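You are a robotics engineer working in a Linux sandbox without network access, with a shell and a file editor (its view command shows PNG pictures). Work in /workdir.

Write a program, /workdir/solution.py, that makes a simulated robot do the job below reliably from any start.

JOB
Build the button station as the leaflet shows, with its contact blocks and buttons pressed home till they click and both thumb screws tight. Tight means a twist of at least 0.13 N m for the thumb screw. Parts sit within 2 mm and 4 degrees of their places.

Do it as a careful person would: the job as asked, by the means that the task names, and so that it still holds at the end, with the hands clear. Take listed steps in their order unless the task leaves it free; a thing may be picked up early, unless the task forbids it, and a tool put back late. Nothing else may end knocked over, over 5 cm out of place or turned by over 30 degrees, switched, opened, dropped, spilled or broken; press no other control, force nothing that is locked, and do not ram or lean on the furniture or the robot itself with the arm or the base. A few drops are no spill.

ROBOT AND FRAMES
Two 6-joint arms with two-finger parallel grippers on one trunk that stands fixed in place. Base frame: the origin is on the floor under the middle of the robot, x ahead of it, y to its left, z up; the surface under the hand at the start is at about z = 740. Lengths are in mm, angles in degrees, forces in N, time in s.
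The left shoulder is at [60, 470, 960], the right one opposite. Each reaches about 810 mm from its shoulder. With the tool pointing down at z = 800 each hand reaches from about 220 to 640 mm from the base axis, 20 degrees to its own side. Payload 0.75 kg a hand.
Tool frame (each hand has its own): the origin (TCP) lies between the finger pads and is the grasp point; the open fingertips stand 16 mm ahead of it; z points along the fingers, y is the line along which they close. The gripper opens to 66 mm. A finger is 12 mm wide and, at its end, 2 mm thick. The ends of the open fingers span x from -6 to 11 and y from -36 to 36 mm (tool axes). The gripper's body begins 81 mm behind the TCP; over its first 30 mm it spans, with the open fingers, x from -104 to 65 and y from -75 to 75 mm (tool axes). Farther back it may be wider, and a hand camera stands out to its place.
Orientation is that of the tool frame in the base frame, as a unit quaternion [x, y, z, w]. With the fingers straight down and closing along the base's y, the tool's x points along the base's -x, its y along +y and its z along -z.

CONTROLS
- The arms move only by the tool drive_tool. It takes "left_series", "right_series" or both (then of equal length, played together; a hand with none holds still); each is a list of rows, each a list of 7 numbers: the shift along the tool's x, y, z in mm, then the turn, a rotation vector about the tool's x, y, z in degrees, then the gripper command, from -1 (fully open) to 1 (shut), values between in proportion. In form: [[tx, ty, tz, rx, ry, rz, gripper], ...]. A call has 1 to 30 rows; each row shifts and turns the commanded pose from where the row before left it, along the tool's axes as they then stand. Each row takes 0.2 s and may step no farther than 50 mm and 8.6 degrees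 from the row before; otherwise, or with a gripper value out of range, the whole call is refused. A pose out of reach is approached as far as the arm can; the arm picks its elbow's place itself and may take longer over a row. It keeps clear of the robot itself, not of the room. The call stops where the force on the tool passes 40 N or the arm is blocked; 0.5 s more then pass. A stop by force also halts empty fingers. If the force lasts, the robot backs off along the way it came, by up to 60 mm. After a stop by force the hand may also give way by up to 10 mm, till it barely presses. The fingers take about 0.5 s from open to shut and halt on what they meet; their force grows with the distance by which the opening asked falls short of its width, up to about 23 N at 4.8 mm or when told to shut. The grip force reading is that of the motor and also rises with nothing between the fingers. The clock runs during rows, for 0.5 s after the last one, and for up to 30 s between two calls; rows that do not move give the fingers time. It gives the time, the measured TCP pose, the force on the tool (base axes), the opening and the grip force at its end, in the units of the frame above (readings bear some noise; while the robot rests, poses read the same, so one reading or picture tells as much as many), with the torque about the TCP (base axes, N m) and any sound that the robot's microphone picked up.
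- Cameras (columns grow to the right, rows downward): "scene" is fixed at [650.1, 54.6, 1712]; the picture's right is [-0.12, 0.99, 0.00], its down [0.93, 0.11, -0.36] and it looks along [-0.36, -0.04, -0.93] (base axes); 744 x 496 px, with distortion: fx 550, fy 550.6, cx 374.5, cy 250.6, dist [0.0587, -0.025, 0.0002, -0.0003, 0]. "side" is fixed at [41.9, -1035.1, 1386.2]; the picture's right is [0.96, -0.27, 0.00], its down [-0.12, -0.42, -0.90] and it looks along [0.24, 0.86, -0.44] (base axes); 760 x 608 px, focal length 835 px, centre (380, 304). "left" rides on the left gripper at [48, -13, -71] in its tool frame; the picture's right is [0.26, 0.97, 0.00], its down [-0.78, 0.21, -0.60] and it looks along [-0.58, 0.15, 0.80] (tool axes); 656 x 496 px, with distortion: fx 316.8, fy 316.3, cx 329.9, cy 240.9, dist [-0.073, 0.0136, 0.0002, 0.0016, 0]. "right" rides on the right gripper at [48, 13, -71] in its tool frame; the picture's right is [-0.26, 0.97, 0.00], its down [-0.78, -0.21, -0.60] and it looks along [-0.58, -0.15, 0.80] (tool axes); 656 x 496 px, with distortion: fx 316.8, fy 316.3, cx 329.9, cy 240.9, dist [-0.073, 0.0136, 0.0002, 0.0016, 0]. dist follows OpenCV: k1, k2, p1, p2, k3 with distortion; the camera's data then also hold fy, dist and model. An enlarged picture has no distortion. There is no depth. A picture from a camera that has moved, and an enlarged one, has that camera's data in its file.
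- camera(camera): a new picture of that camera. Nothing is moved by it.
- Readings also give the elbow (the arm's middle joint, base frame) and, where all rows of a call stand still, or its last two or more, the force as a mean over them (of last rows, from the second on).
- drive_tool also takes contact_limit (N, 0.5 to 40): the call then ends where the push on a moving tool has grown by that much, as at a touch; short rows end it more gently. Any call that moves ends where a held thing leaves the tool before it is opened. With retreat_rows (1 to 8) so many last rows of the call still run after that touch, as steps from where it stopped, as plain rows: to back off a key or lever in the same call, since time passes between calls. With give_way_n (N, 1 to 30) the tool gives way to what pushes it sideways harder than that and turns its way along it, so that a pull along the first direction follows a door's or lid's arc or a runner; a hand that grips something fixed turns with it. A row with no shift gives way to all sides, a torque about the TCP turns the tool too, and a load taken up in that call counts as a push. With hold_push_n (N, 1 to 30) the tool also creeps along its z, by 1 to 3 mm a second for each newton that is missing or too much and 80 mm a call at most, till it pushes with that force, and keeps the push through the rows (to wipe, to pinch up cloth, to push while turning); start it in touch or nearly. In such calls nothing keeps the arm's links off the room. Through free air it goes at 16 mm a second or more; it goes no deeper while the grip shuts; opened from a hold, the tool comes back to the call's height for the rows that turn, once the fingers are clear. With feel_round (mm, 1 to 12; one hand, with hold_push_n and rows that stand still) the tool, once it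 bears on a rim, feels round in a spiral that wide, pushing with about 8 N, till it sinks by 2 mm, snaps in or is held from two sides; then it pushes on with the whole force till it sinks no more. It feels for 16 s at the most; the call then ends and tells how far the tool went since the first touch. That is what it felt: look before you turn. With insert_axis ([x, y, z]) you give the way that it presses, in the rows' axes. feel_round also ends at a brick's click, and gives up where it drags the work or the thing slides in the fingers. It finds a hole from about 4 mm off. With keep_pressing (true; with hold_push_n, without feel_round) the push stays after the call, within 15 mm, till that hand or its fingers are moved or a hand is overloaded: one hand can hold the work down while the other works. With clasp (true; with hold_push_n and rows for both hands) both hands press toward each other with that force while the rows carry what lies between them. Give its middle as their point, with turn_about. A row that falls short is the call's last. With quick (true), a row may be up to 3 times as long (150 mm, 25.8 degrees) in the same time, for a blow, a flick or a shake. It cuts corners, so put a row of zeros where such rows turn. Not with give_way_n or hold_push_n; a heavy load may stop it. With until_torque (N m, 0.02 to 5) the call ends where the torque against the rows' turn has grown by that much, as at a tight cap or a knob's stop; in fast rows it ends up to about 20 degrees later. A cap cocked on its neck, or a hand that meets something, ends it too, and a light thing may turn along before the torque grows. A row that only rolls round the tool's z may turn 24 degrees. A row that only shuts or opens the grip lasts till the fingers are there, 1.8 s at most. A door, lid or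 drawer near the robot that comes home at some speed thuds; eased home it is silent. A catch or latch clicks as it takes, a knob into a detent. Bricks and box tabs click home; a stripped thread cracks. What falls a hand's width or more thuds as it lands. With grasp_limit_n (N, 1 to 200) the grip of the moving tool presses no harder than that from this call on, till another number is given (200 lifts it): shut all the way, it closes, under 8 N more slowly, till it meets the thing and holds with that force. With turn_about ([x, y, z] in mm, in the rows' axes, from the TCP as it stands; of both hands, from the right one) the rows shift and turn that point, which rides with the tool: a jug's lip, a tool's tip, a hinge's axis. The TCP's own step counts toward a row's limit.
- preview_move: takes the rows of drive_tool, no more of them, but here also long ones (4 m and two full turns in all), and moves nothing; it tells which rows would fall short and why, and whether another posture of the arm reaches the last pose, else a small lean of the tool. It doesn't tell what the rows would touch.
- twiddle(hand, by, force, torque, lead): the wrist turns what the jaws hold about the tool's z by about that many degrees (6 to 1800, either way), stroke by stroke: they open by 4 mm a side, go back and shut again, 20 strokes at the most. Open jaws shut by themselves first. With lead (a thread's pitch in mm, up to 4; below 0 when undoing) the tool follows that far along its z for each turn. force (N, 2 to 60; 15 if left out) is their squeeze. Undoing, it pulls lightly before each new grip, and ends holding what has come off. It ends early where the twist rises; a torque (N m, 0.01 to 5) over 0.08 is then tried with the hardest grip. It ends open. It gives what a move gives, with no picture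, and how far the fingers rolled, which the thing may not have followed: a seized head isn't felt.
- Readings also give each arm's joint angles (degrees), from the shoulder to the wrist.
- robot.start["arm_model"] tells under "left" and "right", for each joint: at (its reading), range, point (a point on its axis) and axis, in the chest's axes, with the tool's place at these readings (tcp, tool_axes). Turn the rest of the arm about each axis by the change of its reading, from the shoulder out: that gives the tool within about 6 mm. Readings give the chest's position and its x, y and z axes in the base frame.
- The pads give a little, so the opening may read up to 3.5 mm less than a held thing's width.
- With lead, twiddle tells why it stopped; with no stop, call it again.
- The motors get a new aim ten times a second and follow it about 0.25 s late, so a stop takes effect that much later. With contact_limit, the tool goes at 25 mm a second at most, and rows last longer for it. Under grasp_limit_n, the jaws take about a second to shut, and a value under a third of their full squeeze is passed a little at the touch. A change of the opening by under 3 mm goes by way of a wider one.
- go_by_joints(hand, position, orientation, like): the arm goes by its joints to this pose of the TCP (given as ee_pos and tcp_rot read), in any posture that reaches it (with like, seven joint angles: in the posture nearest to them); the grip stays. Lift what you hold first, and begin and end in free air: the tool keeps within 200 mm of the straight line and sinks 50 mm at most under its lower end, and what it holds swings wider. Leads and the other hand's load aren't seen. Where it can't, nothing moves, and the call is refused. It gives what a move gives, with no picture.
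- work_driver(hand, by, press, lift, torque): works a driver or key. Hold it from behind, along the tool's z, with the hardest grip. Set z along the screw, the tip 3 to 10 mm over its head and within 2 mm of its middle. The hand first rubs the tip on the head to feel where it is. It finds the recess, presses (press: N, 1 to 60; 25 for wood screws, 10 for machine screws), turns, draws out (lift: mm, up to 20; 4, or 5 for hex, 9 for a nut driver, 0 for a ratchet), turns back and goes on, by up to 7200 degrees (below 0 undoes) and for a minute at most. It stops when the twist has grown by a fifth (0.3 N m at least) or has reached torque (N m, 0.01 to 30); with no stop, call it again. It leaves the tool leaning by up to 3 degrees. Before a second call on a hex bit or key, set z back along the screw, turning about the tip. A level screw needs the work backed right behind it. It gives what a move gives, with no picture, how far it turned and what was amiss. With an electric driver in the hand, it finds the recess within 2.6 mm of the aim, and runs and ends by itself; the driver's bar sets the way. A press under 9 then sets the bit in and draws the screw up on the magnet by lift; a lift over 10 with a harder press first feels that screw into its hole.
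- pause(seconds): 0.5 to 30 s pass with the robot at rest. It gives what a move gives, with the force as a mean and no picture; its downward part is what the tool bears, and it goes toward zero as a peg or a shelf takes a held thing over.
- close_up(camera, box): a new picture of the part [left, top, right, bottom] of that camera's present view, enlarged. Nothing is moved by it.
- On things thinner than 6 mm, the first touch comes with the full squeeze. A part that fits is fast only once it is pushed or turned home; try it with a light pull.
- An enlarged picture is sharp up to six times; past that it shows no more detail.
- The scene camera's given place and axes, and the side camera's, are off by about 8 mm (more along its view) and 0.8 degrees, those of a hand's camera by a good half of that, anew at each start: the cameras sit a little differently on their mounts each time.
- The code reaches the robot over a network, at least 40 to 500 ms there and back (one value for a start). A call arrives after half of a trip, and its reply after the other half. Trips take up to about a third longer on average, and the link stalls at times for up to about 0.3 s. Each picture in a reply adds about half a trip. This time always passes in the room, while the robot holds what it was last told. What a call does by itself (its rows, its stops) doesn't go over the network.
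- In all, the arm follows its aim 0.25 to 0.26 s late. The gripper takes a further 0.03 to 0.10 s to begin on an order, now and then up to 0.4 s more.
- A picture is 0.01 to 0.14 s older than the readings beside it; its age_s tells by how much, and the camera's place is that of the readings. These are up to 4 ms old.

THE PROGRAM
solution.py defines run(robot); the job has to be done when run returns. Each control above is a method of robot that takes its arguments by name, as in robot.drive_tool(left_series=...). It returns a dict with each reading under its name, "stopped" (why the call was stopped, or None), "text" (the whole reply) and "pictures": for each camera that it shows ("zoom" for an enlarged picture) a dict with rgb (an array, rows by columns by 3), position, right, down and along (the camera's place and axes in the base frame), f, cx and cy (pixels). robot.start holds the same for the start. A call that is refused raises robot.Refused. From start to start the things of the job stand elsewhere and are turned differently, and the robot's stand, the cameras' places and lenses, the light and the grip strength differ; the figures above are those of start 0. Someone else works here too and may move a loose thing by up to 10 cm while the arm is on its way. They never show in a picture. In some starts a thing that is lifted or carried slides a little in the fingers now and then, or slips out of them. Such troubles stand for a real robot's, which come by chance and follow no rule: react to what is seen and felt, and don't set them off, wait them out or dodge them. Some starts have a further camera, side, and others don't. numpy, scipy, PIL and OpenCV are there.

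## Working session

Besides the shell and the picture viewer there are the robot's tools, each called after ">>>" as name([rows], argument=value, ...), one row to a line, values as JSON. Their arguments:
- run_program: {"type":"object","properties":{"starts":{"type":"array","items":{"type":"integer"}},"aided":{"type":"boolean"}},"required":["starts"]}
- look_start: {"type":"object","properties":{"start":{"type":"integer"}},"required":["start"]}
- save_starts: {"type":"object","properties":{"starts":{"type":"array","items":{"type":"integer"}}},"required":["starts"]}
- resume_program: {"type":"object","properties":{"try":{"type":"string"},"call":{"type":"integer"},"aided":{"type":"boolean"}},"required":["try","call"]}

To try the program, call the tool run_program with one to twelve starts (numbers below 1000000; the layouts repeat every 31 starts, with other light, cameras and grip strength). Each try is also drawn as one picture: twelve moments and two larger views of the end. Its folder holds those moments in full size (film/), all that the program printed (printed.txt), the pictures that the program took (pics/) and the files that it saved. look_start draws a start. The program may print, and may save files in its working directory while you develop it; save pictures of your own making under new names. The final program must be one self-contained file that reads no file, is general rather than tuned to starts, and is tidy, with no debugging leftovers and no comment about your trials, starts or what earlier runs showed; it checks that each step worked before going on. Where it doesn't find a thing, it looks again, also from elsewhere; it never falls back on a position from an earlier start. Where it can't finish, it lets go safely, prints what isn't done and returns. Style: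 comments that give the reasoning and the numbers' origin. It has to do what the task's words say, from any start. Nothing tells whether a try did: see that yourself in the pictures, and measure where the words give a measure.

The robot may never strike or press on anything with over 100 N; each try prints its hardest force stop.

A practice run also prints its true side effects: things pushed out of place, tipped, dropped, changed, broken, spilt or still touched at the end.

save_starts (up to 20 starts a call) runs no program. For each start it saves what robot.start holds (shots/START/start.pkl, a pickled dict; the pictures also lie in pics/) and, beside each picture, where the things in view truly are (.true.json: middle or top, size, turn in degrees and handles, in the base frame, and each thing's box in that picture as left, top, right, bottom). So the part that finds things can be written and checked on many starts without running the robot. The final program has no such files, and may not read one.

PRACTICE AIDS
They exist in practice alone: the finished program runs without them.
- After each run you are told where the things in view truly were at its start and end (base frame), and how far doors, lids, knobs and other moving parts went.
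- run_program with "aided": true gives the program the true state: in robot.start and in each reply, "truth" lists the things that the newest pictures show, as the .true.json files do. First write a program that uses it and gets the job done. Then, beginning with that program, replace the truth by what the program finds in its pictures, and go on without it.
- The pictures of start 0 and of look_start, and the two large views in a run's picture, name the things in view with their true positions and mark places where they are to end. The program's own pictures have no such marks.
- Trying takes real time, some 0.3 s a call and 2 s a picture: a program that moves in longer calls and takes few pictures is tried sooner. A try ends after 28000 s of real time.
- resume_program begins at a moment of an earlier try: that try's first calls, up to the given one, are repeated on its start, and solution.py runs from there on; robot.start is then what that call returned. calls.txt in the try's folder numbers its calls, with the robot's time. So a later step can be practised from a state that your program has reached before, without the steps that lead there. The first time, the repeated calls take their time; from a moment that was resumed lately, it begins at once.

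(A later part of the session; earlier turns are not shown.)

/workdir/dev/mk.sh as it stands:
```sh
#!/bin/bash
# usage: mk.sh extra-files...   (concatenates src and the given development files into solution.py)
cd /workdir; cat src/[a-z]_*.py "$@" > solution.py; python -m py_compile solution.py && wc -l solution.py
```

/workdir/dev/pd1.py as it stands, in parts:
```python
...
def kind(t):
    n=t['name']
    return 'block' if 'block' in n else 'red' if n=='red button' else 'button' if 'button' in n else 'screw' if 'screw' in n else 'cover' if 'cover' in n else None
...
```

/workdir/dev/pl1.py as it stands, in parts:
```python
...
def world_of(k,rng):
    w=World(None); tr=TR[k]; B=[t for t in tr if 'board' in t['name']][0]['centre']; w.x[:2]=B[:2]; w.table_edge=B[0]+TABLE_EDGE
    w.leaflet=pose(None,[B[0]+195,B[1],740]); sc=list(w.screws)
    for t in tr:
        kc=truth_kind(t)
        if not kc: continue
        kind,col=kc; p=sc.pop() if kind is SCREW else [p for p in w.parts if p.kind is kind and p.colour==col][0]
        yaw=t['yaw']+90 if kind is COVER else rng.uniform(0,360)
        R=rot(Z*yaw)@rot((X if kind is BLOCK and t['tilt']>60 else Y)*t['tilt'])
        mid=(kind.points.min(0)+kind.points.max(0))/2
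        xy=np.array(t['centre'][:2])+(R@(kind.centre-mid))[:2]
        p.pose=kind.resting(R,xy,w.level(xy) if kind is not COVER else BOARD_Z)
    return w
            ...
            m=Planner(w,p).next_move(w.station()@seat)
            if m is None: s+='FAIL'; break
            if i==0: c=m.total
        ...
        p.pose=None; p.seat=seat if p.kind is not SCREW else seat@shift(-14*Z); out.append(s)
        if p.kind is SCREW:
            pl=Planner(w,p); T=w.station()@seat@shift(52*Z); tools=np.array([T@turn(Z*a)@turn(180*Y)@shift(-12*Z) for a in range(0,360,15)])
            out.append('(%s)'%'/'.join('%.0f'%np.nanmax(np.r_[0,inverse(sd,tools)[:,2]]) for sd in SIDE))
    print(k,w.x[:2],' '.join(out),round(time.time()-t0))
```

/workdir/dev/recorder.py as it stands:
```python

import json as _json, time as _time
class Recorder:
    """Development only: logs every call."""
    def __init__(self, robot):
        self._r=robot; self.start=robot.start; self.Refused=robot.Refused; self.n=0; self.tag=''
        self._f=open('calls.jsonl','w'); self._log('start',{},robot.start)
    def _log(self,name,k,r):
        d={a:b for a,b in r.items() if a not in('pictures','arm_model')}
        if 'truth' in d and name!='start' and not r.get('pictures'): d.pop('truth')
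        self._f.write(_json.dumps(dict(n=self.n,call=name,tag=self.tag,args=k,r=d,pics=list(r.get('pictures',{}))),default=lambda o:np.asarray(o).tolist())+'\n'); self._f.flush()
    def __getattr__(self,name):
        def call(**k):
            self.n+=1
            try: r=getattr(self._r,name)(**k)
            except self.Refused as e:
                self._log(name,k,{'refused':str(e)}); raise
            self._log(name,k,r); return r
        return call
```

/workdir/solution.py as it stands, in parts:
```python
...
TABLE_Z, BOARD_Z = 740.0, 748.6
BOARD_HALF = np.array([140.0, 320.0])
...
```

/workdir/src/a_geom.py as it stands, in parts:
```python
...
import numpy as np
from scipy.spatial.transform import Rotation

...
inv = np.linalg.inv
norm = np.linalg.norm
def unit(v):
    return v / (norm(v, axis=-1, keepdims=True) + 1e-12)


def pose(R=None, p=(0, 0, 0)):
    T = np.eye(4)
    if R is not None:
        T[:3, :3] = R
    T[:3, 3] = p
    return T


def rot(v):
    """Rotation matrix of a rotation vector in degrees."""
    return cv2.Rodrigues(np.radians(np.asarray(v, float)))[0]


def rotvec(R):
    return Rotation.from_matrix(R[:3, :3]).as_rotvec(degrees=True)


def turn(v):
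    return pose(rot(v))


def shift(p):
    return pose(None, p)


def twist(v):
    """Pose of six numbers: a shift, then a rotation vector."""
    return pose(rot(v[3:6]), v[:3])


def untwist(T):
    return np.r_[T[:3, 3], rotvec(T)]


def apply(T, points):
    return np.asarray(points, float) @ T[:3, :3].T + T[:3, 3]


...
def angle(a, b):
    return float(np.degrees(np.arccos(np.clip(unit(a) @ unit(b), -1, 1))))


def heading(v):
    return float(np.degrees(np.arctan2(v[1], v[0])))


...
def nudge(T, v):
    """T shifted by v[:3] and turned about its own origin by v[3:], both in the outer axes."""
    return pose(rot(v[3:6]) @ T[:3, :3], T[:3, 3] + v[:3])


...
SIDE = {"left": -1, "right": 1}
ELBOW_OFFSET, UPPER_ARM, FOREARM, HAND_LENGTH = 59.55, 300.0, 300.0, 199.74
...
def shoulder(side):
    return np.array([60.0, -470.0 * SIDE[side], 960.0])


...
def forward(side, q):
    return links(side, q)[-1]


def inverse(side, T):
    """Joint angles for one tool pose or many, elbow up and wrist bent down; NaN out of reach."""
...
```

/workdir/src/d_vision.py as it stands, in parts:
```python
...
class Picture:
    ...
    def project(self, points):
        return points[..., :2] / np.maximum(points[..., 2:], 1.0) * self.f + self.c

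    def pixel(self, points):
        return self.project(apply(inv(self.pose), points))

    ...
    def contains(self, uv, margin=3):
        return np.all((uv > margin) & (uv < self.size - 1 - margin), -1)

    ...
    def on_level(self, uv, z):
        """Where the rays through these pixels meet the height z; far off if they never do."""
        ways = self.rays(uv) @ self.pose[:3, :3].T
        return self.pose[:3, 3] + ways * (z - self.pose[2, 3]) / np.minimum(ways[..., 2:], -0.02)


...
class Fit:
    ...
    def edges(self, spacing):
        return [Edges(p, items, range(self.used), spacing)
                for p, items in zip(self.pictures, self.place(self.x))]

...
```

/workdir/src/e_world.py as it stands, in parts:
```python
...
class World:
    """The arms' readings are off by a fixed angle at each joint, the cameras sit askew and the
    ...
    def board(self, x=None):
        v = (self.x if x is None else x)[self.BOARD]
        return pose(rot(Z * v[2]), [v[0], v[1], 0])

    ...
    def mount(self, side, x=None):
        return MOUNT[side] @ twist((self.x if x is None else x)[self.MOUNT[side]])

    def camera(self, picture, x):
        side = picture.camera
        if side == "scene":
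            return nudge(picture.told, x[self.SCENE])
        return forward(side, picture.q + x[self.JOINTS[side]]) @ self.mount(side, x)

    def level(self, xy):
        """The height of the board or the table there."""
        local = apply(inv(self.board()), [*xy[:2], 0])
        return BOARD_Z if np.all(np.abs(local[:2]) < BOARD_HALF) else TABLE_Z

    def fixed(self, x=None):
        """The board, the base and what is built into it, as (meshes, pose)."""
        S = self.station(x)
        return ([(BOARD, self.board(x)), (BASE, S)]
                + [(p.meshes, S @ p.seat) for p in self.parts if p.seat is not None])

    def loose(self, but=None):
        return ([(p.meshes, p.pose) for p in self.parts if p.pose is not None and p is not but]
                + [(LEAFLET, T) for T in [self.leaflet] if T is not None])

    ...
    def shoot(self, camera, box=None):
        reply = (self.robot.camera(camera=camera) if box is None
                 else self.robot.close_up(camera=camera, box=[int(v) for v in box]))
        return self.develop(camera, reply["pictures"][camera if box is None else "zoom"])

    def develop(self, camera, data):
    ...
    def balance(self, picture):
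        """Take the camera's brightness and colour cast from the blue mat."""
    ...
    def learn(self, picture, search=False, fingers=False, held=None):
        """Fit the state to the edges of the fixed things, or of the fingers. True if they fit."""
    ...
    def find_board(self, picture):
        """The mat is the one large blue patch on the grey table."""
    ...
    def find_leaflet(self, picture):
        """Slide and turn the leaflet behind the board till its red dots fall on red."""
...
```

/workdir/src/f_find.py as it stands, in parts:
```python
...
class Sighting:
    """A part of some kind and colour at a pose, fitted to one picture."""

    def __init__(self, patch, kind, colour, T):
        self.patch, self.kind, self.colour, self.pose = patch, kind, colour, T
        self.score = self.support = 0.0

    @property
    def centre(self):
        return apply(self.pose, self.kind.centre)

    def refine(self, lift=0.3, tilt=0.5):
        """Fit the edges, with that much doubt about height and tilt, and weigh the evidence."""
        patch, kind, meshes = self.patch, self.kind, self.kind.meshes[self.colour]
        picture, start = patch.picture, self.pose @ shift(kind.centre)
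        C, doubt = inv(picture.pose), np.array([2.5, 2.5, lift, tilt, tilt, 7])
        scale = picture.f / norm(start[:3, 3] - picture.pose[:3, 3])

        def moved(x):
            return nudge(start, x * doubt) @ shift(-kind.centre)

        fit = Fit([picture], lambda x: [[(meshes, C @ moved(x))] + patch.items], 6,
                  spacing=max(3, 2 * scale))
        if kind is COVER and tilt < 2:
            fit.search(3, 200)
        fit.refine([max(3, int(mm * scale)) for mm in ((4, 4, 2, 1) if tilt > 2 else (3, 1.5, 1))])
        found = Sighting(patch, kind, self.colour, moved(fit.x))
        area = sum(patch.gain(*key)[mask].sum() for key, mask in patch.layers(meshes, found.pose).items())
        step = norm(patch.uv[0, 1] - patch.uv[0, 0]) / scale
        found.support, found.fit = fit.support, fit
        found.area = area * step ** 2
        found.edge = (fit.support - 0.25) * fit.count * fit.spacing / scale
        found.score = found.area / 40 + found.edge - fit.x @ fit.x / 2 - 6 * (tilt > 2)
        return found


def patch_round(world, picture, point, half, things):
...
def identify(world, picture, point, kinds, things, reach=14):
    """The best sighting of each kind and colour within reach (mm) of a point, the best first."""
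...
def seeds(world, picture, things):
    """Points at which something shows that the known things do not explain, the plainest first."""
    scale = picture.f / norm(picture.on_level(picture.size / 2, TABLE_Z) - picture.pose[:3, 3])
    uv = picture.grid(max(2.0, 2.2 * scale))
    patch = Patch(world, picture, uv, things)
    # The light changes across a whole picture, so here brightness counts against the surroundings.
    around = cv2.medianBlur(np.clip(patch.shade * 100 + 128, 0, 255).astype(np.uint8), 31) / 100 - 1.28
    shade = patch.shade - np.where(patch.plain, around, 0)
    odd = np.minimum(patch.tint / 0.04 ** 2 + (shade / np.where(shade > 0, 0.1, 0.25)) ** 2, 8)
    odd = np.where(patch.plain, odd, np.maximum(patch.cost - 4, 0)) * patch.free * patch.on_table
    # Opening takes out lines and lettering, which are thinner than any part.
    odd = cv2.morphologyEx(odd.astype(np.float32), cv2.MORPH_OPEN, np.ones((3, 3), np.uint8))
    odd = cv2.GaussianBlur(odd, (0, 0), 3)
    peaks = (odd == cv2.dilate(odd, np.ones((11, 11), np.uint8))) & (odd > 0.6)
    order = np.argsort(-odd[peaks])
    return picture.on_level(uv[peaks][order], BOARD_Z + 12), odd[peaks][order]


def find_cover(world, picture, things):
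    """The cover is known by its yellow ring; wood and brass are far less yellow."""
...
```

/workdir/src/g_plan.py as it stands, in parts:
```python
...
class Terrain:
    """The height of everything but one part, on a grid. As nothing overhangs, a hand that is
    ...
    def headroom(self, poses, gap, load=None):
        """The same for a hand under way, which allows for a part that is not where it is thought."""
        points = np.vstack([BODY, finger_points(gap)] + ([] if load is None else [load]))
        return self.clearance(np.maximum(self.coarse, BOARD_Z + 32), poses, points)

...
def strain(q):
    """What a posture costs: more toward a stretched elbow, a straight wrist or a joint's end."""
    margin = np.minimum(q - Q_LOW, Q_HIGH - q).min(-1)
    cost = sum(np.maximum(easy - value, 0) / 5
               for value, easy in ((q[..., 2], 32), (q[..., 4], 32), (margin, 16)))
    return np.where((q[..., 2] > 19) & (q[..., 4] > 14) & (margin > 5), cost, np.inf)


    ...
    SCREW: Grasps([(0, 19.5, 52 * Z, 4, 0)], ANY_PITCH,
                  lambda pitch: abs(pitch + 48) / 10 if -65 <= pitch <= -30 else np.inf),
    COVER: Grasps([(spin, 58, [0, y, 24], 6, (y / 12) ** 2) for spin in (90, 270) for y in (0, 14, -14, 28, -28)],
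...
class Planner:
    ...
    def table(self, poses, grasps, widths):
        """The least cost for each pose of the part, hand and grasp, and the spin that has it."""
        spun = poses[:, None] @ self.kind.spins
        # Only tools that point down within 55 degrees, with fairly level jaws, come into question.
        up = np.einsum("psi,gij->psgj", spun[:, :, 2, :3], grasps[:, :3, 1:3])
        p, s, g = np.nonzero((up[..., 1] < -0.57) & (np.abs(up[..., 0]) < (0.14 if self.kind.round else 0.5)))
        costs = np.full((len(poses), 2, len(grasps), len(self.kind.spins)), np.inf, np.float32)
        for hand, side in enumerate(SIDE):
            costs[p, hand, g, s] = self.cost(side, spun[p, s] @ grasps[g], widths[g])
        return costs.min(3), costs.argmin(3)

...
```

```bash
cd /workdir; export OMP_NUM_THREADS=1; cat > src/h_arm.py <<'E'


# ----------------------------------------------------------------------------------------------
# Moving an arm. All poses here are true ones; the readings' offsets are taken off on the way out.
# ----------------------------------------------------------------------------------------------

class Trouble(Exception):
    """A step did not go as it should."""


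class Arm:
    """Each soft joint rests SAG below its aim and trails it by DRAG, in the way it last moved
    (its lean). Rows are steps from the robot's last command, so that is tracked as `aim`."""

    SAG = np.array([0, 1.0, 0.45, 0, 0, 0])
    DRAG = np.array([0.07, 0.58, 0.35, 0.15, 0.15, 0.13])
    SHUT = 0.0

    def __init__(self, world, side):
        self.world, self.side, self.robot = world, side, world.robot
        self.opening, self.lean, self.aim = OPEN, np.zeros(6), None
        self.part = self.hold = None        # what it carries, and the tool's pose in its frame
        self.parked = False
        self.note(self.robot.start)

    def note(self, reply):
        self.q = np.delete(reply[f"{self.side}_joint angles"], 2)
        self.gap = self.world.gaps[self.side] = reply[f"{self.side}_finger_gap"]
        return reply

    @property
    def offsets(self):
        return self.world.x[World.JOINTS[self.side]]

    @property
    def tool(self):
        return forward(self.side, self.q + self.offsets)

    def joints(self, T):
        return inverse(self.side, T) - self.offsets

    def jump(self, q):
        """Go by joints, through free air. That also sets the command to a known pose."""
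        self.lean = np.where(np.abs(q - self.q) > 2, np.sign(q - self.q), 0)
        self.aim = forward(self.side, q - self.SAG)
        self.note(self.robot.go_by_joints(
            hand=self.side, position=self.aim[:3, 3].tolist(), like=np.insert(q, 2, 0).tolist(),
            orientation=Rotation.from_matrix(self.aim[:3, :3]).as_quat().tolist()))

    def send(self, rows, **options):
        grip = 1 - 2 * self.opening / OPEN
        rows = [[*map(float, row), grip] for row in rows]
        self.parked = False
        return self.note(self.robot.drive_tool(**{f"{self.side}_series": rows}, **options))

    def follow(self, path, step=42, **options):
        """Go through these joint readings, straight from each to the next, step mm a row."""
        if not np.isfinite(path).all():
            raise Trouble(f"the {self.side} arm cannot reach where it has to go")
        if self.aim is None:
            self.aim = forward(self.side, self.q - self.SAG + self.DRAG * self.lean)
        aim, last, rows = inverse(self.side, self.aim), self.q, []
        for q in path:
            lean = np.where(np.abs(q - last) > 0.02, np.sign(q - last), self.lean)
            slack = self.DRAG * (lean - self.lean)
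            # The slack of joints that turn back is taken up first, so that all start together.
            for change in (slack, q - last) if np.abs(slack[1:3]).max() > 0.3 else (slack + q - last,):
                aim = aim + change
                goal = forward(self.side, aim)
                whole = untwist(inv(self.aim) @ goal)
                n = int(max(norm(whole[:3]) / step, norm(whole[3:]) / 8.2)) + 1
                stations = [self.aim @ twist(whole * k / n) for k in range(n + 1)]
                rows += [untwist(inv(a) @ b) for a, b in zip(stations, stations[1:])]
                self.aim = goal
            self.lean, last = lean, q
        for k in range(0, len(rows), 30):
            reply = self.send(rows[k:k + 30], **options)
            if reply["stopped"]:
                self.aim = None
                return reply["stopped"]

    def line(self, goal, step=20, **options):
        """Move straight to a pose; gives the reason if the robot stopped short."""
        start = self.tool
        whole = np.r_[goal[:3, 3] - start[:3, 3], rotvec(goal @ inv(start))]
        n = int(norm(whole[:3]) / 25) + 1
        return self.follow(self.joints(np.array([nudge(start, whole * k / n) for k in range(1, n + 1)])),
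                           step, **options)

    def correct(self, goal, point=0 * Z):
        """A small move that brings this point of the tool to where it is with the tool at goal.

        Joints stick and slip by tenths of a degree, so the wrist is left alone unless it is
        well off, and the first three joints make up for what it lacks.
        """
        q = self.joints(goal)
        q[3:] = np.where(np.abs(q - self.q)[3:] < 0.3, self.q[3:], q[3:])

        def spot(angles):
            return apply(forward(self.side, angles + self.offsets), point)

        rates = np.column_stack([spot(q + 0.1 * d) - spot(q) for d in np.eye(6)[:3]]) / 0.1
        q[:3] += np.linalg.solve(rates.T @ rates + 0.1 * np.eye(3), rates.T @ (apply(goal, point) - spot(q)))
        q[:3] = np.where(np.abs(q - self.q)[:3] * norm(rates, axis=0) < 0.3, self.q[:3], q[:3])
        return self.follow([q], 12)

    def settle(self, goal, tolerance=1.2, point=0 * Z):
        for _ in range(4):
            off = untwist(inv(goal) @ self.tool)
            if norm(apply(goal, point) - apply(self.tool, point)) < tolerance and norm(off[3:]) < 1.5:
                break
            if self.correct(goal, point):
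                break

    def travel(self, goal):
        """Go to a pose by the joints' shortest way, raised over whatever lies between."""
        terrain, start, end = Terrain(self.world, self.part), self.q + self.offsets, inverse(self.side, goal)
        if not np.isfinite(end).all():
            raise Trouble(f"the {self.side} arm cannot reach where it has to go")
        fine = np.linspace(start, end, 60)
        poses = np.array([forward(self.side, q) for q in fine])
        load = None if self.part is None else apply(inv(self.hold), self.part.kind.points)
        need = np.maximum(16 - terrain.headroom(poses, max(self.gap, self.opening), load), 0)
        lift = np.minimum(np.maximum.accumulate(need), np.maximum.accumulate(need[::-1])[::-1])
        # As few stations as rows are needed, each as high as its neighbourhood asks.
        rows = sum(max(norm(d[:3]) / 40, norm(d[3:]) / 7.6) for d in map(untwist, inv(poses[:-1]) @ poses[1:]))
        n = int(rows) + 1
        lift = maximum_filter1d(lift, 2 * (30 // n) + 1, mode="nearest")
        path = []
        for s in np.linspace(0, 1, n + 1):
            T = forward(self.side, start + s * (end - start))
            T[2, 3] += np.interp(s, np.linspace(0, 1, 60), lift)
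            # Raised, a stretched arm may fall short; it then draws in a little.
            while not inverse(self.side, T)[2] > 15:
                T[:2, 3] += 3 * unit(shoulder(self.side) - T[:3, 3] + HAND_LENGTH * T[:3, 2])[:2]
            path.append(T)
        path = path[int(lift[0] == 0):] + [goal] * int(lift[-1] > 0)
        stopped = self.follow(self.joints(np.array(path)))
        if stopped:
            raise Trouble(f"the {self.side} arm was stopped on its way: {stopped}")

    def grip(self, opening):
        self.opening = min(opening, OPEN)
        return self.send([np.zeros(6)])

    def park(self):
        """High up beside the table's near corner, where it hides nothing from the scene camera."""
        if not self.parked:
            s = SIDE[self.side]
            goal = pose(rot(-20 * s * Z) @ rot(180 * Y), [260, -560 * s, 1080])
            if self.tool[2, 3] > 990:
                self.jump(self.joints(goal))
            else:
                self.travel(goal)
            self.parked = True

    def look(self, search=False):
        """A picture from this hand, which also tells better than the readings where the hand is."""
        world = self.world
        picture = world.shoot(self.side)
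        self.q = picture.q
        held = self.part and (self.part.meshes, inv(self.hold @ world.mount(self.side)))
        picture.placed = world.learn(picture, search, held=held)
        return picture

    def viewpoints(self, point, distance):
        """Free poses from which this hand's camera has a point in the middle of its picture."""
        poses = np.array([turn(Z * yaw) @ turn(Y * (180 + pitch))
                          for yaw in range(0, 360, 20) for pitch in (-25, 0, 25)])
        poses[:, :3, 3] = point - (poses @ MOUNT[self.side] @ shift(distance * Z))[:, :3, 3]
        free = Terrain(self.world, self.part).headroom(poses, OPEN) > 25
        return poses[free & (strain(self.joints(poses)) < 2)]
E
cat > src/i_job.py <<'E'


# ----------------------------------------------------------------------------------------------
# The job
# ----------------------------------------------------------------------------------------------

SMALL_KINDS = (BLOCK, BUTTON, MUSHROOM, SCREW)


class Job:
    def __init__(self, robot):
        self.robot, self.world = robot, World(robot)
        self.arms = {side: Arm(self.world, side) for side in SIDE}

    def use(self, side):
        """One arm works at a time, while the other is parked."""
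        for other in self.arms.values():
            if other.side != side:
                other.park()
        return self.arms.get(side)

    def prepare(self):
        """Find the board, and from it how each arm's readings and camera are off."""
        world, start = self.world, self.robot.start["pictures"]
        self.use(None)
        for _ in range(3):
            scene = world.shoot("scene")
            if world.find_board(scene):
                break
        else:
            raise Trouble("the kit's board was not found")
        world.table_edge = world.x[0] + TABLE_EDGE
        world.balance(scene)
        world.find_leaflet(scene)
        # One fixed camera cannot tell its own shift from the board's as well as it seems to.
        world.P = np.diag(World.DOUBT ** 2)
        for side in SIDE:
            self.calibrate(self.use(side), world.develop(side, start[side]))
        self.use(None)
        scene = world.shoot("scene")
        world.learn(scene, search=True)
        world.table_edge = world.x[0] + TABLE_EDGE
        world.find_leaflet(scene)
        self.survey(scene)

    def calibrate(self, arm, picture):
        """Fit the fingers and the board in pictures from postures as unlike as can be."""
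        world, used = self.world, []
        for _ in range(7):
            world.balance(picture)
            world.learn(picture, search=not used, fingers=True)
            if world.learn(picture, search=True):
                used.append(picture.q)
                world.balance(picture)
            if len(used) == 4:
                return
            spots = apply(world.board(), [[-30, y * SIDE[arm.side], BOARD_Z] for y in (-20, -120)])
            poses = np.concatenate([arm.viewpoints(spot, 250) for spot in spots])
            poses = poses[poses[:, 2, 3] > BOARD_Z + 110]
            unlike = (arm.joints(poses)[:, None] - (used + [picture.q])) * [1, 1, 1, 1.5, 1, 0.4]
            arm.travel(poses[norm(unlike, axis=2).min(1).argmax()])
            picture = world.shoot(arm.side)
        raise Trouble(f"the {arm.side} hand's camera does not make out the board")

    def scene_tiles(self, scene):
        """Enlarged pictures, 300 mm high, that cover the board and the table round it."""
        for x in (-100, 115):
            for y in (-120, 120, -360, 360):
                centre = apply(inv(scene.pose) @ self.world.board(), [x, y, BOARD_Z])
                half = scene.f * 150 / centre[2] * scene.size / scene.size[1]
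                uv = np.clip(scene.project(centre), half, scene.size - half)
                yield self.world.shoot("scene", np.r_[uv - half, uv + half])

    def survey(self, scene=None):
        """Find all loose parts anew, from the fixed camera."""
        world = self.world
        self.use(None)
        if scene is None:
            scene = world.shoot("scene")
            world.learn(scene)
        wanted = [p for p in world.parts if p.seat is None and all(a.part is not p for a in self.arms.values())]
        for part in wanted:
            part.pose = None
        share_out(world, [scene], [p for p in wanted if p.kind is COVER])
        share_out(world, self.scene_tiles(scene), [p for p in wanted if p.kind is not COVER])
E
cat >> src/f_find.py <<'E'


def share_out(world, pictures, parts):
    """Search the pictures for these parts, and give each the place that suits it best.

    An upturned button hides its colour, and gets the one that is left over.
    """
    things, places = world.fixed() + world.loose(), []
    kinds = list({part.kind: None for part in parts if part.kind is not COVER})
    for picture in pictures if parts else []:
        if world.cover in parts:
            places.append(find_cover(world, picture, things))
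        for point in seeds(world, picture, things) if kinds else []:
            known = [k for k, found in enumerate(places) if found and norm((found[0].centre - point)[:2]) < 22]
            margin = 22 * picture.f / norm(point - picture.pose[:3, 3])
            if any(places[k][0].support > 0.5 for k in known) or not picture.contains(picture.pixel(point), margin):
                continue
            found = [f for f in identify(world, picture, point, kinds, things) if f.plain]
            same = [f for f in places if f and found and norm((f[0].centre - found[0].centre)[:2]) < 16]
            if same:
                same[0][:] = sorted(same[0] + found, key=lambda f: -f.score)
            else:
                places.append(found)
    best = [[next((f for f in found if f.plain and (f.kind, f.colour) == (p.kind, p.colour)), None)
             for p in parts] for found in places]
    scores = np.reshape([[f.score if f else 0 for f in row] for row in best], (len(places), len(parts)))
    for i, j in zip(*linear_sum_assignment(-scores)):
        if best[i][j]:
            parts[j].pose = best[i][j].pose
E
python - <<'E'
s=open('/workdir/src/f_find.py').read()
s=s.replace('''    def refine(self, lift=0.3''','''    @property
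    def plain(self):
        """Stains, lettering and shadows may have a part's colour, but not its edges."""
        return self.score > 25 and self.support > 0.24

    def refine(self, lift=0.3''')
s=s.replace('''    order = np.argsort(-odd[peaks])
    return picture.on_level(uv[peaks][order], BOARD_Z + 12), odd[peaks][order]''','''    return picture.on_level(uv[peaks][np.argsort(-odd[peaks])], BOARD_Z + 12)''').replace("(odd > 0.6)","(odd > 1.5)")
open('/workdir/src/f_find.py','w').write(s)
s=open('/workdir/src/a_geom.py').read()
s=s.replace("from scipy.spatial","from scipy.ndimage import maximum_filter1d\nfrom scipy.optimize import linear_sum_assignment\nfrom scipy.spatial")
open('/workdir/src/a_geom.py','w').write(s)
E
cat > dev/devkit.py <<'E'

import pickle as _pickle, time as _t
np.set_printoptions(precision=2, suppress=True, linewidth=200)
_logf=open('log.txt','w')
_REC=[None]
def log(*a):
    print(f'[{_REC[0].n if _REC[0] else 0}]',*a,file=_logf,flush=True)
def dump(job,name):
    w=job.world
    _pickle.dump(dict(x=w.x,P=w.P,gains=w.gains,gaps=w.gaps,leaflet=w.leaflet,edge=w.table_edge,parts=[(p.pose,p.seat) for p in w.parts],n=job.robot.n,
        arms={s:dict(q=a.q,gap=a.gap,opening=a.opening,lean=a.lean,aim=a.aim,hold=a.hold,parked=a.parked,part=w.parts.index(a.part) if a.part else None) for s,a in job.arms.items()}),open(name,'wb'))
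def restore(job,name):
    d=_pickle.load(open(name,'rb')); w=job.world
    w.x,w.P,w.gains,w.gaps,w.leaflet,w.table_edge=d['x'],d['P'],d['gains'],d['gaps'],d['leaflet'],d['edge']
    for p,(a,b) in zip(w.parts,d['parts']): p.pose,p.seat=a,b
    for s,v in d['arms'].items():
        a=job.arms[s]; a.__dict__.update(v); a.part=None if v['part'] is None else w.parts[v['part']]
_learn=World.learn
def _learn2(self,picture,search=False,fingers=False,held=None):
    t=_t.process_time(); before=picture.pose; ok=_learn(self,picture,search,fingers,held); f=self.last_fit
    log('learn',picture.camera,'fingers'*fingers,ok,f'sup {f.support:.2f} n {f.count} chi {f.x@f.x:.1f} moved',untwist(inv(before)@picture.pose).round(1),'board',self.x[:6].round(1),f'{_t.process_time()-t:.1f}s')
    return ok
World.learn=_learn2
def tiltof(T): return angle(T[:3,2],Z)
E
cat > dev/x1.py <<'E'

def run(robot):
    robot=_REC[0]=Recorder(robot); job=Job(robot); job.prepare(); w=job.world; dump(job,'world.pkl')
    for s in SIDE: log(s,w.x[World.JOINTS[s]],w.x[World.MOUNT[s]],np.sqrt(np.diag(w.P))[World.JOINTS[s]])
    for p in w.parts: log(p.name,None if p.pose is None else (p.centre.round(0),round(tiltof(p.pose))))
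    print('missing',[p.name for p in w.parts if p.pose is None],w.x[:3],round(_t.process_time()))
E
dev/mk.sh dev/recorder.py dev/devkit.py dev/x1.py
```

```text
1497 solution.py
```

>>> run_program(starts=[0,3], aided=true)

```text
start 0: the program ran to its end; ended at 162 s after 30 calls; force stops 0; side effects: none; picture: runs/010_start0/film.png
truly, at the start (base frame, mm): station cover middle [480.0, -30.0, 767.0], turned -90.0 degrees; white contact block middle [292.0, 372.0, 755.0], turned 10.0 degrees; green contact block middle [289.0, 313.0, 755.0], turned -179.0 degrees; blue contact block middle [447.0, 268.0, 764.0], turned 100.0 degrees; red contact block middle [511.0, 204.0, 764.0], turned 135.0 degrees; white button middle [465.0, -303.0, 763.0], turned 114.0 degrees; green button middle [306.0, -263.0, 763.0], turned 178.0 degrees; blue button middle [517.0, -255.0, 763.0], turned -60.0 degrees; red button middle [403.0, -257.0, 767.0], turned 111.0 degrees; thumb screw middle [415.0, -48.0, 759.0], turned 90.0 degrees; thumb screw middle [601.0, 57.0, 750.0], turned -1.0 degrees; station base middle [345.0, -21.0, 760.0], turned -90.0 degrees; station kit board middle [405.0, -30.0, 767.0], turned -90.0 degrees
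truly, at the end (base frame, mm): station cover middle [480.0, -30.0, 767.0], turned -90.0 degrees; white contact block middle [292.0, 372.0, 755.0], turned 10.0 degrees; green contact block middle [289.0, 313.0, 755.0], turned -179.0 degrees; blue contact block middle [447.0, 268.0, 764.0], turned 100.0 degrees; red contact block middle [511.0, 204.0, 764.0], turned 135.0 degrees; white button middle [465.0, -303.0, 763.0], turned 114.0 degrees; green button middle [306.0, -263.0, 763.0], turned 178.0 degrees; blue button middle [517.0, -255.0, 763.0], turned -60.0 degrees; red button middle [403.0, -257.0, 767.0], turned 111.0 degrees; thumb screw middle [415.0, -48.0, 759.0], turned 90.0 degrees; thumb screw middle [601.0, 57.0, 750.0], turned -1.0 degrees
missing [] [406.9  -35.15  -0.83] 102

start 3: the program ran to its end; ended at 108 s after 30 calls; force stops 0; side effects: none; picture: runs/010_start3/film.png
truly, at the start (base frame, mm): station cover middle [530.0, -30.0, 767.0], turned -90.0 degrees; white contact block middle [303.0, 302.0, 755.0], turned -59.0 degrees; green contact block middle [293.0, -107.0, 755.0], turned -81.0 degrees; blue contact block middle [610.0, 67.0, 760.0], turned -100.0 degrees; red contact block middle [523.0, 182.0, 764.0], turned 106.0 degrees; white button middle [592.0, -283.0, 763.0], turned -2.0 degrees; green button middle [398.0, -257.0, 763.0], turned 138.0 degrees; blue button middle [471.0, -224.0, 763.0], turned -56.0 degrees; red button middle [395.0, -183.0, 767.0], turned 33.0 degrees; thumb screw middle [418.0, 130.0, 759.0], turned -38.0 degrees; thumb screw middle [339.0, -235.0, 759.0], turned 51.0 degrees; station base middle [395.0, -21.0, 760.0], turned -90.0 degrees; station kit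 board middle [455.0, -30.0, 767.0], turned -90.0 degrees; button station leaflet middle [765.0, -5.0, 873.0], turned -82.0 degrees
truly, at the end (base frame, mm): station cover middle [530.0, -30.0, 767.0], turned -90.0 degrees; white contact block middle [303.0, 302.0, 755.0], turned -59.0 degrees; green contact block middle [293.0, -107.0, 755.0], turned -81.0 degrees; blue contact block middle [610.0, 67.0, 760.0], turned -100.0 degrees; red contact block middle [523.0, 182.0, 764.0], turned 106.0 degrees; white button middle [592.0, -283.0, 763.0], turned -2.0 degrees; green button middle [398.0, -257.0, 763.0], turned 138.0 degrees; blue button middle [471.0, -224.0, 763.0], turned -56.0 degrees; red button middle [395.0, -183.0, 767.0], turned 33.0 degrees; thumb screw middle [418.0, 130.0, 759.0], turned -38.0 degrees; thumb screw middle [339.0, -235.0, 759.0], turned 51.0 degrees
missing [] [458.48 -34.5   -0.15] 44
```

```bash
cd /workdir; cat runs/010_start0/log.txt | cut -c1-170; grep -v fingers runs/010_start3/log.txt | cut -c1-170; python - <<'E'
import json
L=[json.loads(l) for l in open('/workdir/runs/010_start0/calls.jsonl')]
print([(c['call'][:5],len(c['args'].get('left_series',c['args'].get('right_series',[]))),c['r'].get('clock')) for c in L])
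print(L[4]['r']['text'][:600])
E
```

```text
[3] learn scene  True sup 0.57 n 677 chi 2.5 moved [-0.1  3.5  5.9  0.4 -0.1 -0. ] board [415.5 -25.7  -0.3  -0.1  -0.1  -0. ] 0.9s
[3] learn left fingers True sup 0.74 n 88 chi 9.9 moved [ -1.3   5.1 -10.4  -0.2   0.1  -0.1] board [415.5 -25.7  -0.3  -0.1  -0.1  -0. ] 0.5s
[3] learn left  True sup 0.60 n 563 chi 2.6 moved [-3.2  2.4  5.8 -1.7 -0.  -1.7] board [413.5 -26.9  -0.6  -0.2  -0.1  -0.1] 1.1s
[6] learn left fingers True sup 0.66 n 88 chi 0.2 moved [ 0.  -0.1 -0.  -0.   0.1  0.1] board [413.5 -27.1  -0.6  -0.2  -0.1  -0.1] 0.2s
[6] learn left  True sup 0.56 n 413 chi 8.4 moved [ 1.4  0.3  1.  -0.   0.6 -0.3] board [415.3 -29.2  -0.2  -0.3   0.2   0. ] 1.1s
[9] learn left fingers True sup 0.70 n 88 chi 0.0 moved [ 0. -0. -0.  0.  0. -0.] board [415.3 -29.2  -0.2  -0.3   0.2   0. ] 0.1s
[9] learn left  True sup 0.61 n 710 chi 14.0 moved [ 0.3 -0.2 -0.4 -0.2  0.   0.2] board [415.3 -28.9  -0.1  -0.3   0.1   0. ] 1.1s
[12] learn left fingers True sup 0.77 n 88 chi 0.0 moved [ 0.  0. -0.  0.  0.  0.] board [415.3 -28.9  -0.1  -0.3   0.1   0. ] 0.1s
[12] learn left  True sup 0.62 n 511 chi 5.2 moved [ 0.4 -0.5  0.2  0.  -0.  -0.2] board [414.9 -29.   -0.1  -0.2   0.1   0. ] 1.1s
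[13] learn right fingers True sup 0.67 n 103 chi 2.6 moved [-1.9  4.   1.7 -0.2 -0.1 -0.2] board [414.9 -29.   -0.1  -0.2   0.1   0. ] 0.5s
[13] learn right  True sup 0.63 n 677 chi 4.2 moved [-1.8  0.1  1.9 -1.3 -1.7 -0.5] board [405.1 -36.   -1.2  -0.2   0.1   0. ] 1.0s
[15] learn right fingers True sup 0.57 n 102 chi 0.1 moved [ 0.2 -0.2 -0.1 -0.1 -0.1 -0. ] board [405.2 -35.9  -1.2  -0.2   0.1   0. ] 0.1s
[15] learn right  True sup 0.58 n 548 chi 7.3 moved [ 1.5 -1.4 -0.6 -0.2  0.4  0.1] board [406.8 -34.9  -0.9  -0.2   0.1   0. ] 1.1s
[17] learn right fingers True sup 0.65 n 102 chi 0.0 moved [ 0.  -0.1 -0.  -0.  -0.  -0. ] board [406.9 -34.9  -0.9  -0.2   0.1   0. ] 0.2s
[17] learn right  True sup 0.60 n 493 chi 4.9 moved [ 0.4 -0.4 -0.7  0.1 -0.1 -0.1] board [406.9 -35.1  -0.9  -0.2   0.1   0. ] 1.2s
[20] learn right fingers True sup 0.73 n 102 chi 0.0 moved [ 0. -0. -0. -0. -0. -0.] board [406.9 -35.1  -0.9  -0.2   0.1   0. ] 0.2s
[20] learn right  True sup 0.67 n 803 chi 1.2 moved [-0.1 -0.1  0.1 -0.   0.1  0. ] board [406.8 -35.2  -0.8  -0.2   0.1   0. ] 1.1s
[22] learn scene  True sup 0.57 n 676 chi 2.9 moved [-6.8 -3.1  3.4  0.3 -0.   0.5] board [406.9 -35.2  -0.8  -0.2   0.1   0. ] 0.8s
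[30] left [ 0.93  0.46 -0.36 -0.96 -1.79  2.03] [ -1.65   4.81 -10.32  -0.35   0.28  -0.14] [0.06 0.08 0.13 0.06 0.07 0.13]
[30] right [-0.16  0.12 -0.07 -1.53  1.1  -0.08] [-1.94  3.76  1.62 -0.46 -0.08 -0.24] [0.05 0.1  0.14 0.05 0.07 0.14]
[30] red contact block (array([516., 198., 764.]), 0)
[30] blue contact block (array([452., 262., 764.]), 0)
[30] green contact block (array([295., 310., 753.]), 1)
[30] white contact block (array([298., 369., 753.]), 1)
[30] cover (array([480., -98., 783.]), 0)
[30] first thumb screw (array([439., -53., 758.]), 90)
[30] second thumb screw (array([603.,  27., 750.]), 90)
[30] red button (array([ 401., -262.,  771.]), 2)
[30] blue button (array([ 515., -261.,  765.]), 8)
[30] green button (array([ 304., -267.,  766.]), 4)
[30] white button (array([ 462., -309.,  765.]), 4)
[3] learn scene  True sup 0.62 n 682 chi 7.7 moved [ -0.   -4.  -11.7  -0.6   0.1   0.1] board [459.2 -35.7   0.6   0.3   0.3  -0. ] 0.9s
[3] learn left  True sup 0.55 n 935 chi 3.9 moved [-6.3 -0.6 -5.6  2.3 -1.7 -2.5] board [455.4 -36.    0.4   0.2   0.1   0. ] 1.2s
[6] learn left  True sup 0.64 n 821 chi 5.0 moved [-3.  -1.5 -0.4 -0.2 -0.7  0.8] board [456.4 -35.9  -0.5  -0.   -0.    0. ] 1.0s
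[8] learn left  True sup 0.63 n 609 chi 2.0 moved [-0.2 -0.1 -0.3 -0.  -0.1  0.1] board [456.3 -35.5  -0.5  -0.1  -0.1   0. ] 1.1s
[11] learn left  True sup 0.63 n 857 chi 2.0 moved [-0.2 -0.2  0.2  0.   0.  -0. ] board [456.3 -35.6  -0.5  -0.1  -0.1   0. ] 1.1s
[12] learn right  True sup 0.70 n 401 chi 11.9 moved [-1.9 -1.2  3.8 -5.  -1.  -5. ] board [457.4 -34.9  -0.4  -0.1  -0.    0. ] 1.1s
[14] learn right  True sup 0.50 n 422 chi 11.9 moved [ 2.5 -2.9 -0.2 -0.1  0.4  0.2] board [458.7 -34.3  -0.2  -0.1  -0.1   0. ] 1.2s
[17] learn right  True sup 0.66 n 600 chi 3.3 moved [-0.1 -0.2  0.  -0.1  0.  -0.2] board [458.7 -34.3  -0.2  -0.1  -0.1  -0. ] 1.1s
[20] learn right  True sup 0.63 n 493 chi 5.9 moved [-0.3 -0.5  0.   0.1  0.1  0.1] board [458.5 -34.5  -0.2  -0.1  -0.1  -0. ] 1.1s
[22] learn scene  True sup 0.62 n 686 chi 1.8 moved [-2.2 -0.7 -0.8 -0.2  0.1  0.7] board [458.5 -34.5  -0.2  -0.1  -0.1  -0. ] 0.9s
[30] left [-0.8  -0.16 -0.13  3.28 -1.51 -0.86] [ 2.53 -1.58  8.6  -0.07  0.1  -0.16] [0.04 0.11 0.19 0.05 0.09 0.13]
[30] right [ 1.82  0.43 -0.41 -6.22 -0.31 -1.  ] [-1.21  2.8  -4.09 -0.37  0.37  0.41] [0.06 0.07 0.12 0.05 0.07 0.12]
[30] red contact block (array([528., 178., 763.]), 2)
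[30] blue contact block (array([615.,  62., 759.]), 19)
[30] green contact block (array([ 297., -112.,  755.]), 0)
[30] white contact block (array([308., 298., 755.]), 0)
[30] cover (array([534., -98., 783.]), 0)
[30] first thumb screw (array([ 360., -254.,  758.]), 90)
[30] second thumb screw (array([408., 108., 758.]), 90)
[30] red button (array([ 398., -187.,  771.]), 0)
[30] blue button (array([ 474., -228.,  766.]), 7)
[30] green button (array([ 401., -261.,  766.]), 8)
[30] white button (array([ 595., -288.,  767.]), 0)
[('start', 0, 0.0), ('go_by', 0, 2.4), ('go_by', 0, 5.1), ('camer', 0, None), ('drive', 30, 15.3), ('drive', 1, 16.2), ('camer', 0, None), ('drive', 30, 24.9), ('drive', 5, 26.6), ('camer', 0, None), ('drive', 30, 35.1), ('drive', 4, 36.6), ('camer', 0, None), ('drive', 28, 44.7), ('drive', 30, 53.3), ('camer', 0, None), ('drive', 5, 56.8), ('camer', 0, None), ('drive', 30, 65.5), ('drive', 11, 68.4), ('camer', 0, None), ('drive', 17, 74.3), ('camer', 0, None), ('close', 0, None), ('close', 0, None), ('close', 0, None), ('close', 0, None), ('close', 0, None), ('close', 0, None), ('close', 0, None), ('close', 0, None)]
clock: 15.3
left_ee_pos: [485.6, 106.1, 883.6]
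left_tcp_rot: [0.992, -0.12, -0.024, -0.002]
left_force: [-4.3, 3.8, -0.1]
left_torque: [0.06, 0.05, 0.03]
left_finger_gap: 66.2
left_grip_force: 0.1
left_joint angles: [40.1, 50.3, 0.0, 44.0, 1.2, 88.1, -153.8]
left_elbow: [267.2, 295.2, 1105.3]
right_ee_pos: [260.0, -559.4, 1082.5]
right_tcp_rot: [0.172, 0.985, -0.002, 0.006]
right_force: [1.5, 0.3, 1.6]
right_torque: [0.01, 0.07, -0.05]
right_finger_gap: 66.0
right_grip_force: 0.2
right_joint angles: [-24.1, -26.8, 0.0, 111.5, -0.1, 94.6, -4.3]
right_elbow: [-15.7, -437.7, 1254.3]
left joints a
```

```bash
cd /workdir; export OMP_NUM_THREADS=1; python - <<'E'
s=open('dev/pl1.py').read()
s=s.replace("""        yaw=t['yaw']+90 if kind is COVER else rng.uniform(0,360)
        R=rot(Z*yaw)@rot((X if kind is BLOCK and t['tilt']>60 else Y)*t['tilt'])
""","""        if kind is COVER: R=rot(Z*(t['yaw']+90))
        elif kind is BLOCK and t['tilt']>60: R=rot(Z*t['yaw'])@rot(90*X)
        elif kind is BLOCK:
            loc=np.array(t['centre'][:2])-B[:2]; i=(BOARD_HALF-abs(loc)).argmin(); R=rot(np.cross(Z,np.eye(3)[i]*np.sign(loc[i]))*t['tilt'])@rot(Z*(t['yaw']+90))
        else: R=rot(Z*(t['yaw']-90))@rot(Y*t['tilt'])
""").replace("w.level(xy) if kind is not COVER else BOARD_Z","round(t['foot_top_z'][0])-.4 if kind is not SCREW or t['tilt']>100 else t['centre'][2]-9.75 if abs(t['tilt']-90)<1 else w.level(xy)")
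s=s.replace("if m is None: s+='FAIL'; break","if m is None: s+='FAIL'+str((p.centre[:2].round().tolist(),round(angle(p.pose[:3,2],Z)))).replace(' ','').replace('.0',''); break")
s=s[:s.index("        if p.kind is SCREW:\n            pl=")]+"    print(k,w.x[:2],' '.join(out),round(time.time()-t0))\n"
open('dev/pl1.py','w').write(s)
s=open('src/g_plan.py').read()
s=s.replace("lambda pitch: abs(pitch + 48) / 10 if -65 <= pitch <= -30 else np.inf),","lambda pitch: abs(pitch + 48) / 10 if -60 <= pitch <= -30 else 2 + abs(pitch - 55) / 10 if 40 <= pitch <= 65 else np.inf),")
s=s.replace("up[..., 1] < -0.57","up[..., 1] < -0.4")
open('src/g_plan.py','w').write(s)
s=open('src/f_find.py').read()
s=s.replace("        found.score = found.area / 40 + found.edge - fit.x @ fit.x / 2 - 6 * (tilt > 2)\n","""        found.score = found.area / 40 + found.edge - fit.x @ fit.x / 2
        # A fit that is free to tilt always gains a little, so it has to gain clearly.
        found.score -= (6 + 0.12 * abs(found.edge)) * (tilt > 2)
""")
open('src/f_find.py','w').write(s)
E
(python dev/pl1.py $(seq 0 15) > /tmp/d1.txt 2>&1 & python dev/pl1.py $(seq 16 30) > /tmp/d2.txt 2>&1; wait); cat /tmp/d1.txt /tmp/d2.txt
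```

```text
0 [405. -30.] Lr10 l2 l0 l1 r3 FAIL([601,34],90) Rr14 r0 r0 r0 r0 20
1 [505.  20.] r0 l3 l1 l0 r15 FAIL([610,-182],90) FAIL([616,153],90) r0 RRr26 Ll17 FAIL([563,-249],0) 21
2 [505.  70.] l2 l0 FAIL([344,144],90) l0 l13 FAIL([380,-114],180) FAIL([625,259],90) r2 FAIL([515,-89],0) FAIL([385,-241],0) FAIL([527,-247],0) 27
3 [455. -30.] Lr12 FAIL([610,67],21) r0 l0 r6 r7 Ll15 r0 r0 r0 r1 29
4 [455. -80.] Lr12 FAIL([589,-48],0) Lr12 l2 r2 r6 l3 r0 r0 r0 r0 33
5 [455.  20.] FAIL([293,274],90) LLl24 l0 l0 Ll11 FAIL([615,103],90) l8 r0 r1 RRr22 Rl18 53
6 [455.  20.] RRr23 l1 l1 Ll13 l7 FAIL([457,-42],90) l3 r0 r0 l2 Rl17 44
7 [455. -30.] LRr21 l5 l1 l0 l5 r4 FAIL([613,83],92) Rr17 r0 r0 r1 29
8 [455.  20.] l4 l1 l0 l0 l7 r7 Rr13 r0 r0 r1 Rl17 7
9 [ 455. -130.] Lr15 Lr11 Lr11 Lr10 r1 r5 l5 r0 r0 RLr30 r0 53
10 [455. 120.] l0 l0 l3 l0 l1 Ll15 Ll15 r2 Rl11 l2 l0 11
11 [455. -80.] Lr12 FAIL([629,76],90) Lr13 l2 r2 r3 FAIL([290,74],180) r8 r0 r0 r0 34
12 [455.  20.] l4 l1 Ll17 l0 r5 r9 FAIL([644,-163],90) Rr14 r0 RRr26 Rl17 33
13 [505.  70.] l2 l0 Ll18 FAIL([667,72],90) l4 FAIL([398,80],90) FAIL([609,203],90) r2 Ll12 l0 FAIL([580,-157],0) 33
14 [455.  20.] l4 l1 l0 l0 Ll12 r4 l3 r0 RRr25 r1 Rl17 16
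15 [405.  70.] l0 l0 l0 l0 l0 FAIL([564,108],180) l3 r0 FAIL([607,4],180) Rl12 Rl12 19
16 [455. -30.] Lr13 l5 l1 l0 r6 r3 l3 r0 r0 RRr25 r1 25
17 [455.  20.] l4 l1 l0 FAIL([295,-68],90) l7 r4 FAIL([607,-130],94) r0 RRr26 r1 Rl17 28
18 [ 455. -130.] Lr11 r5 Lr18 Lr11 r0 r3 FAIL([337,48],180) r0 r1 r0 r0 38
19 [455.  70.] l0 l0 l0 l0 l3 r9 l5 r0 r2 Rl17 Rl17 14
20 [505.  20.] Lr18 Ll17 l1 l1 Ll17 Rr14 l3 r0 r1 FAIL([313,-217],180) FAIL([463,-372],0) 31
21 [455.  70.] l0 l0 l0 l0 l3 FAIL([587,-43],90) l3 r0 r2 Rl18 Rl19 15
22 [455.  70.] Ll20 l0 l0 l0 l3 FAIL([460,76],90) l7 r0 r2 Rl17 Rl17 23
23 [455. 120.] LLl30 l4 l0 l0 l2 FAIL([389,-10],90) l3 r2 l1 Rl16 Rl16 35
24 [ 455. -130.] FAIL([614,72],17) Lr11 Lr11 FAIL([617,-110],90) r1 r5 r9 r0 r0 r0 r0 46
25 [455. -80.] LRr21 LRr25 LRr21 l2 r1 FAIL([557,-69],90) l3 r0 r0 r0 RRr25 69
26 [ 455. -180.] Lr19 r0 Lr9 Lr9 r0 Rr12 Rl12 FAIL([655,-219],163) r0 r0 RLr28 52
27 [455. 120.] Ll13 l0 l0 l0 l1 Rr15 l11 r2 RLl28 l0 Ll13 31
28 [455.  20.] l4 l2 l0 l0 l7 r3 l4 Rr11 r0 r1 l1 6
29 [455.  20.] l4 l2 l0 l0 l11 r7 FAIL([265,-51],180) r0 l1 r1 RRl30 13
30 [455. 120.] l3 l0 l0 l0 l0 Rr14 l7 r2 l0 Ll12 Rl16 14
```

```bash
cd /workdir; export OMP_NUM_THREADS=1; python -c "import numpy,scipy,cv2;print(numpy.__version__,scipy.__version__,cv2.__version__)"; cat > dev/lf3.py <<'E'
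exec(open('/workdir/dev/lib.py').read())
out={}
for k in range(31):
    st=pickle.load(open(f'/workdir/shots/{k}/start.pkl','rb')); w=World(None); p=w.develop('scene',st['pictures']['scene'])
    ok=w.find_board(p); w.balance(p); w.find_leaflet(p); out[k]=inv(w.board())@w.leaflet
    print(k,int(ok),out[k][:2,3].round(),round(heading(out[k][:,0])),end=' | ')
pickle.dump(out,open('/workdir/dev/leaflets.pkl','wb'))
E
python dev/lf3.py
```

```text
2.3.5 1.16.1 4.12.0
0 1 [203.  28.] 0 | 1 1 [216. -23.] -9 | 2 1 [219. -39.] -7 | 3 1 [214.  10.] 8 | 4 1 [213.  74.] -4 | 5 1 [182. -28.] 0 | 6 1 [209. -55.] 11 | 7 1 [207.  57.] -10 | 8 1 [190.   0.] -10 | 9 1 [223. -38.] -12 | 10 1 [213.  54.] -6 | 11 1 [219.  25.] 0 | 12 1 [212. 128.] -8 | 13 1 [228.  33.] -6 | 14 1 [219. -15.] 4 | 15 1 [210. -10.] 7 | 16 1 [210.  18.] -6 | 17 1 [221. -70.] 6 | 18 1 [220. -17.] -13 | 19 1 [228.  45.] 10 | 20 1 [220.  88.] -16 | 21 1 [215. -37.] 7 | 22 1 [211. -38.] 14 | 23 1 [208. 131.] -8 | 24 1 [230.  12.] 5 | 25 1 [228. -54.] 5 | 26 1 [218.  87.] -2 | 27 1 [209. -54.] 6 | 28 0 [ 152. -189.] -16 | 29 1 [200. -43.] 5 | 30 1 [202.  93.] -1 | /workdir/src/e_world.py:141: RuntimeWarning: invalid value encountered in log
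  blue = np.log(seen[..., 2] / seen[..., 0])
```

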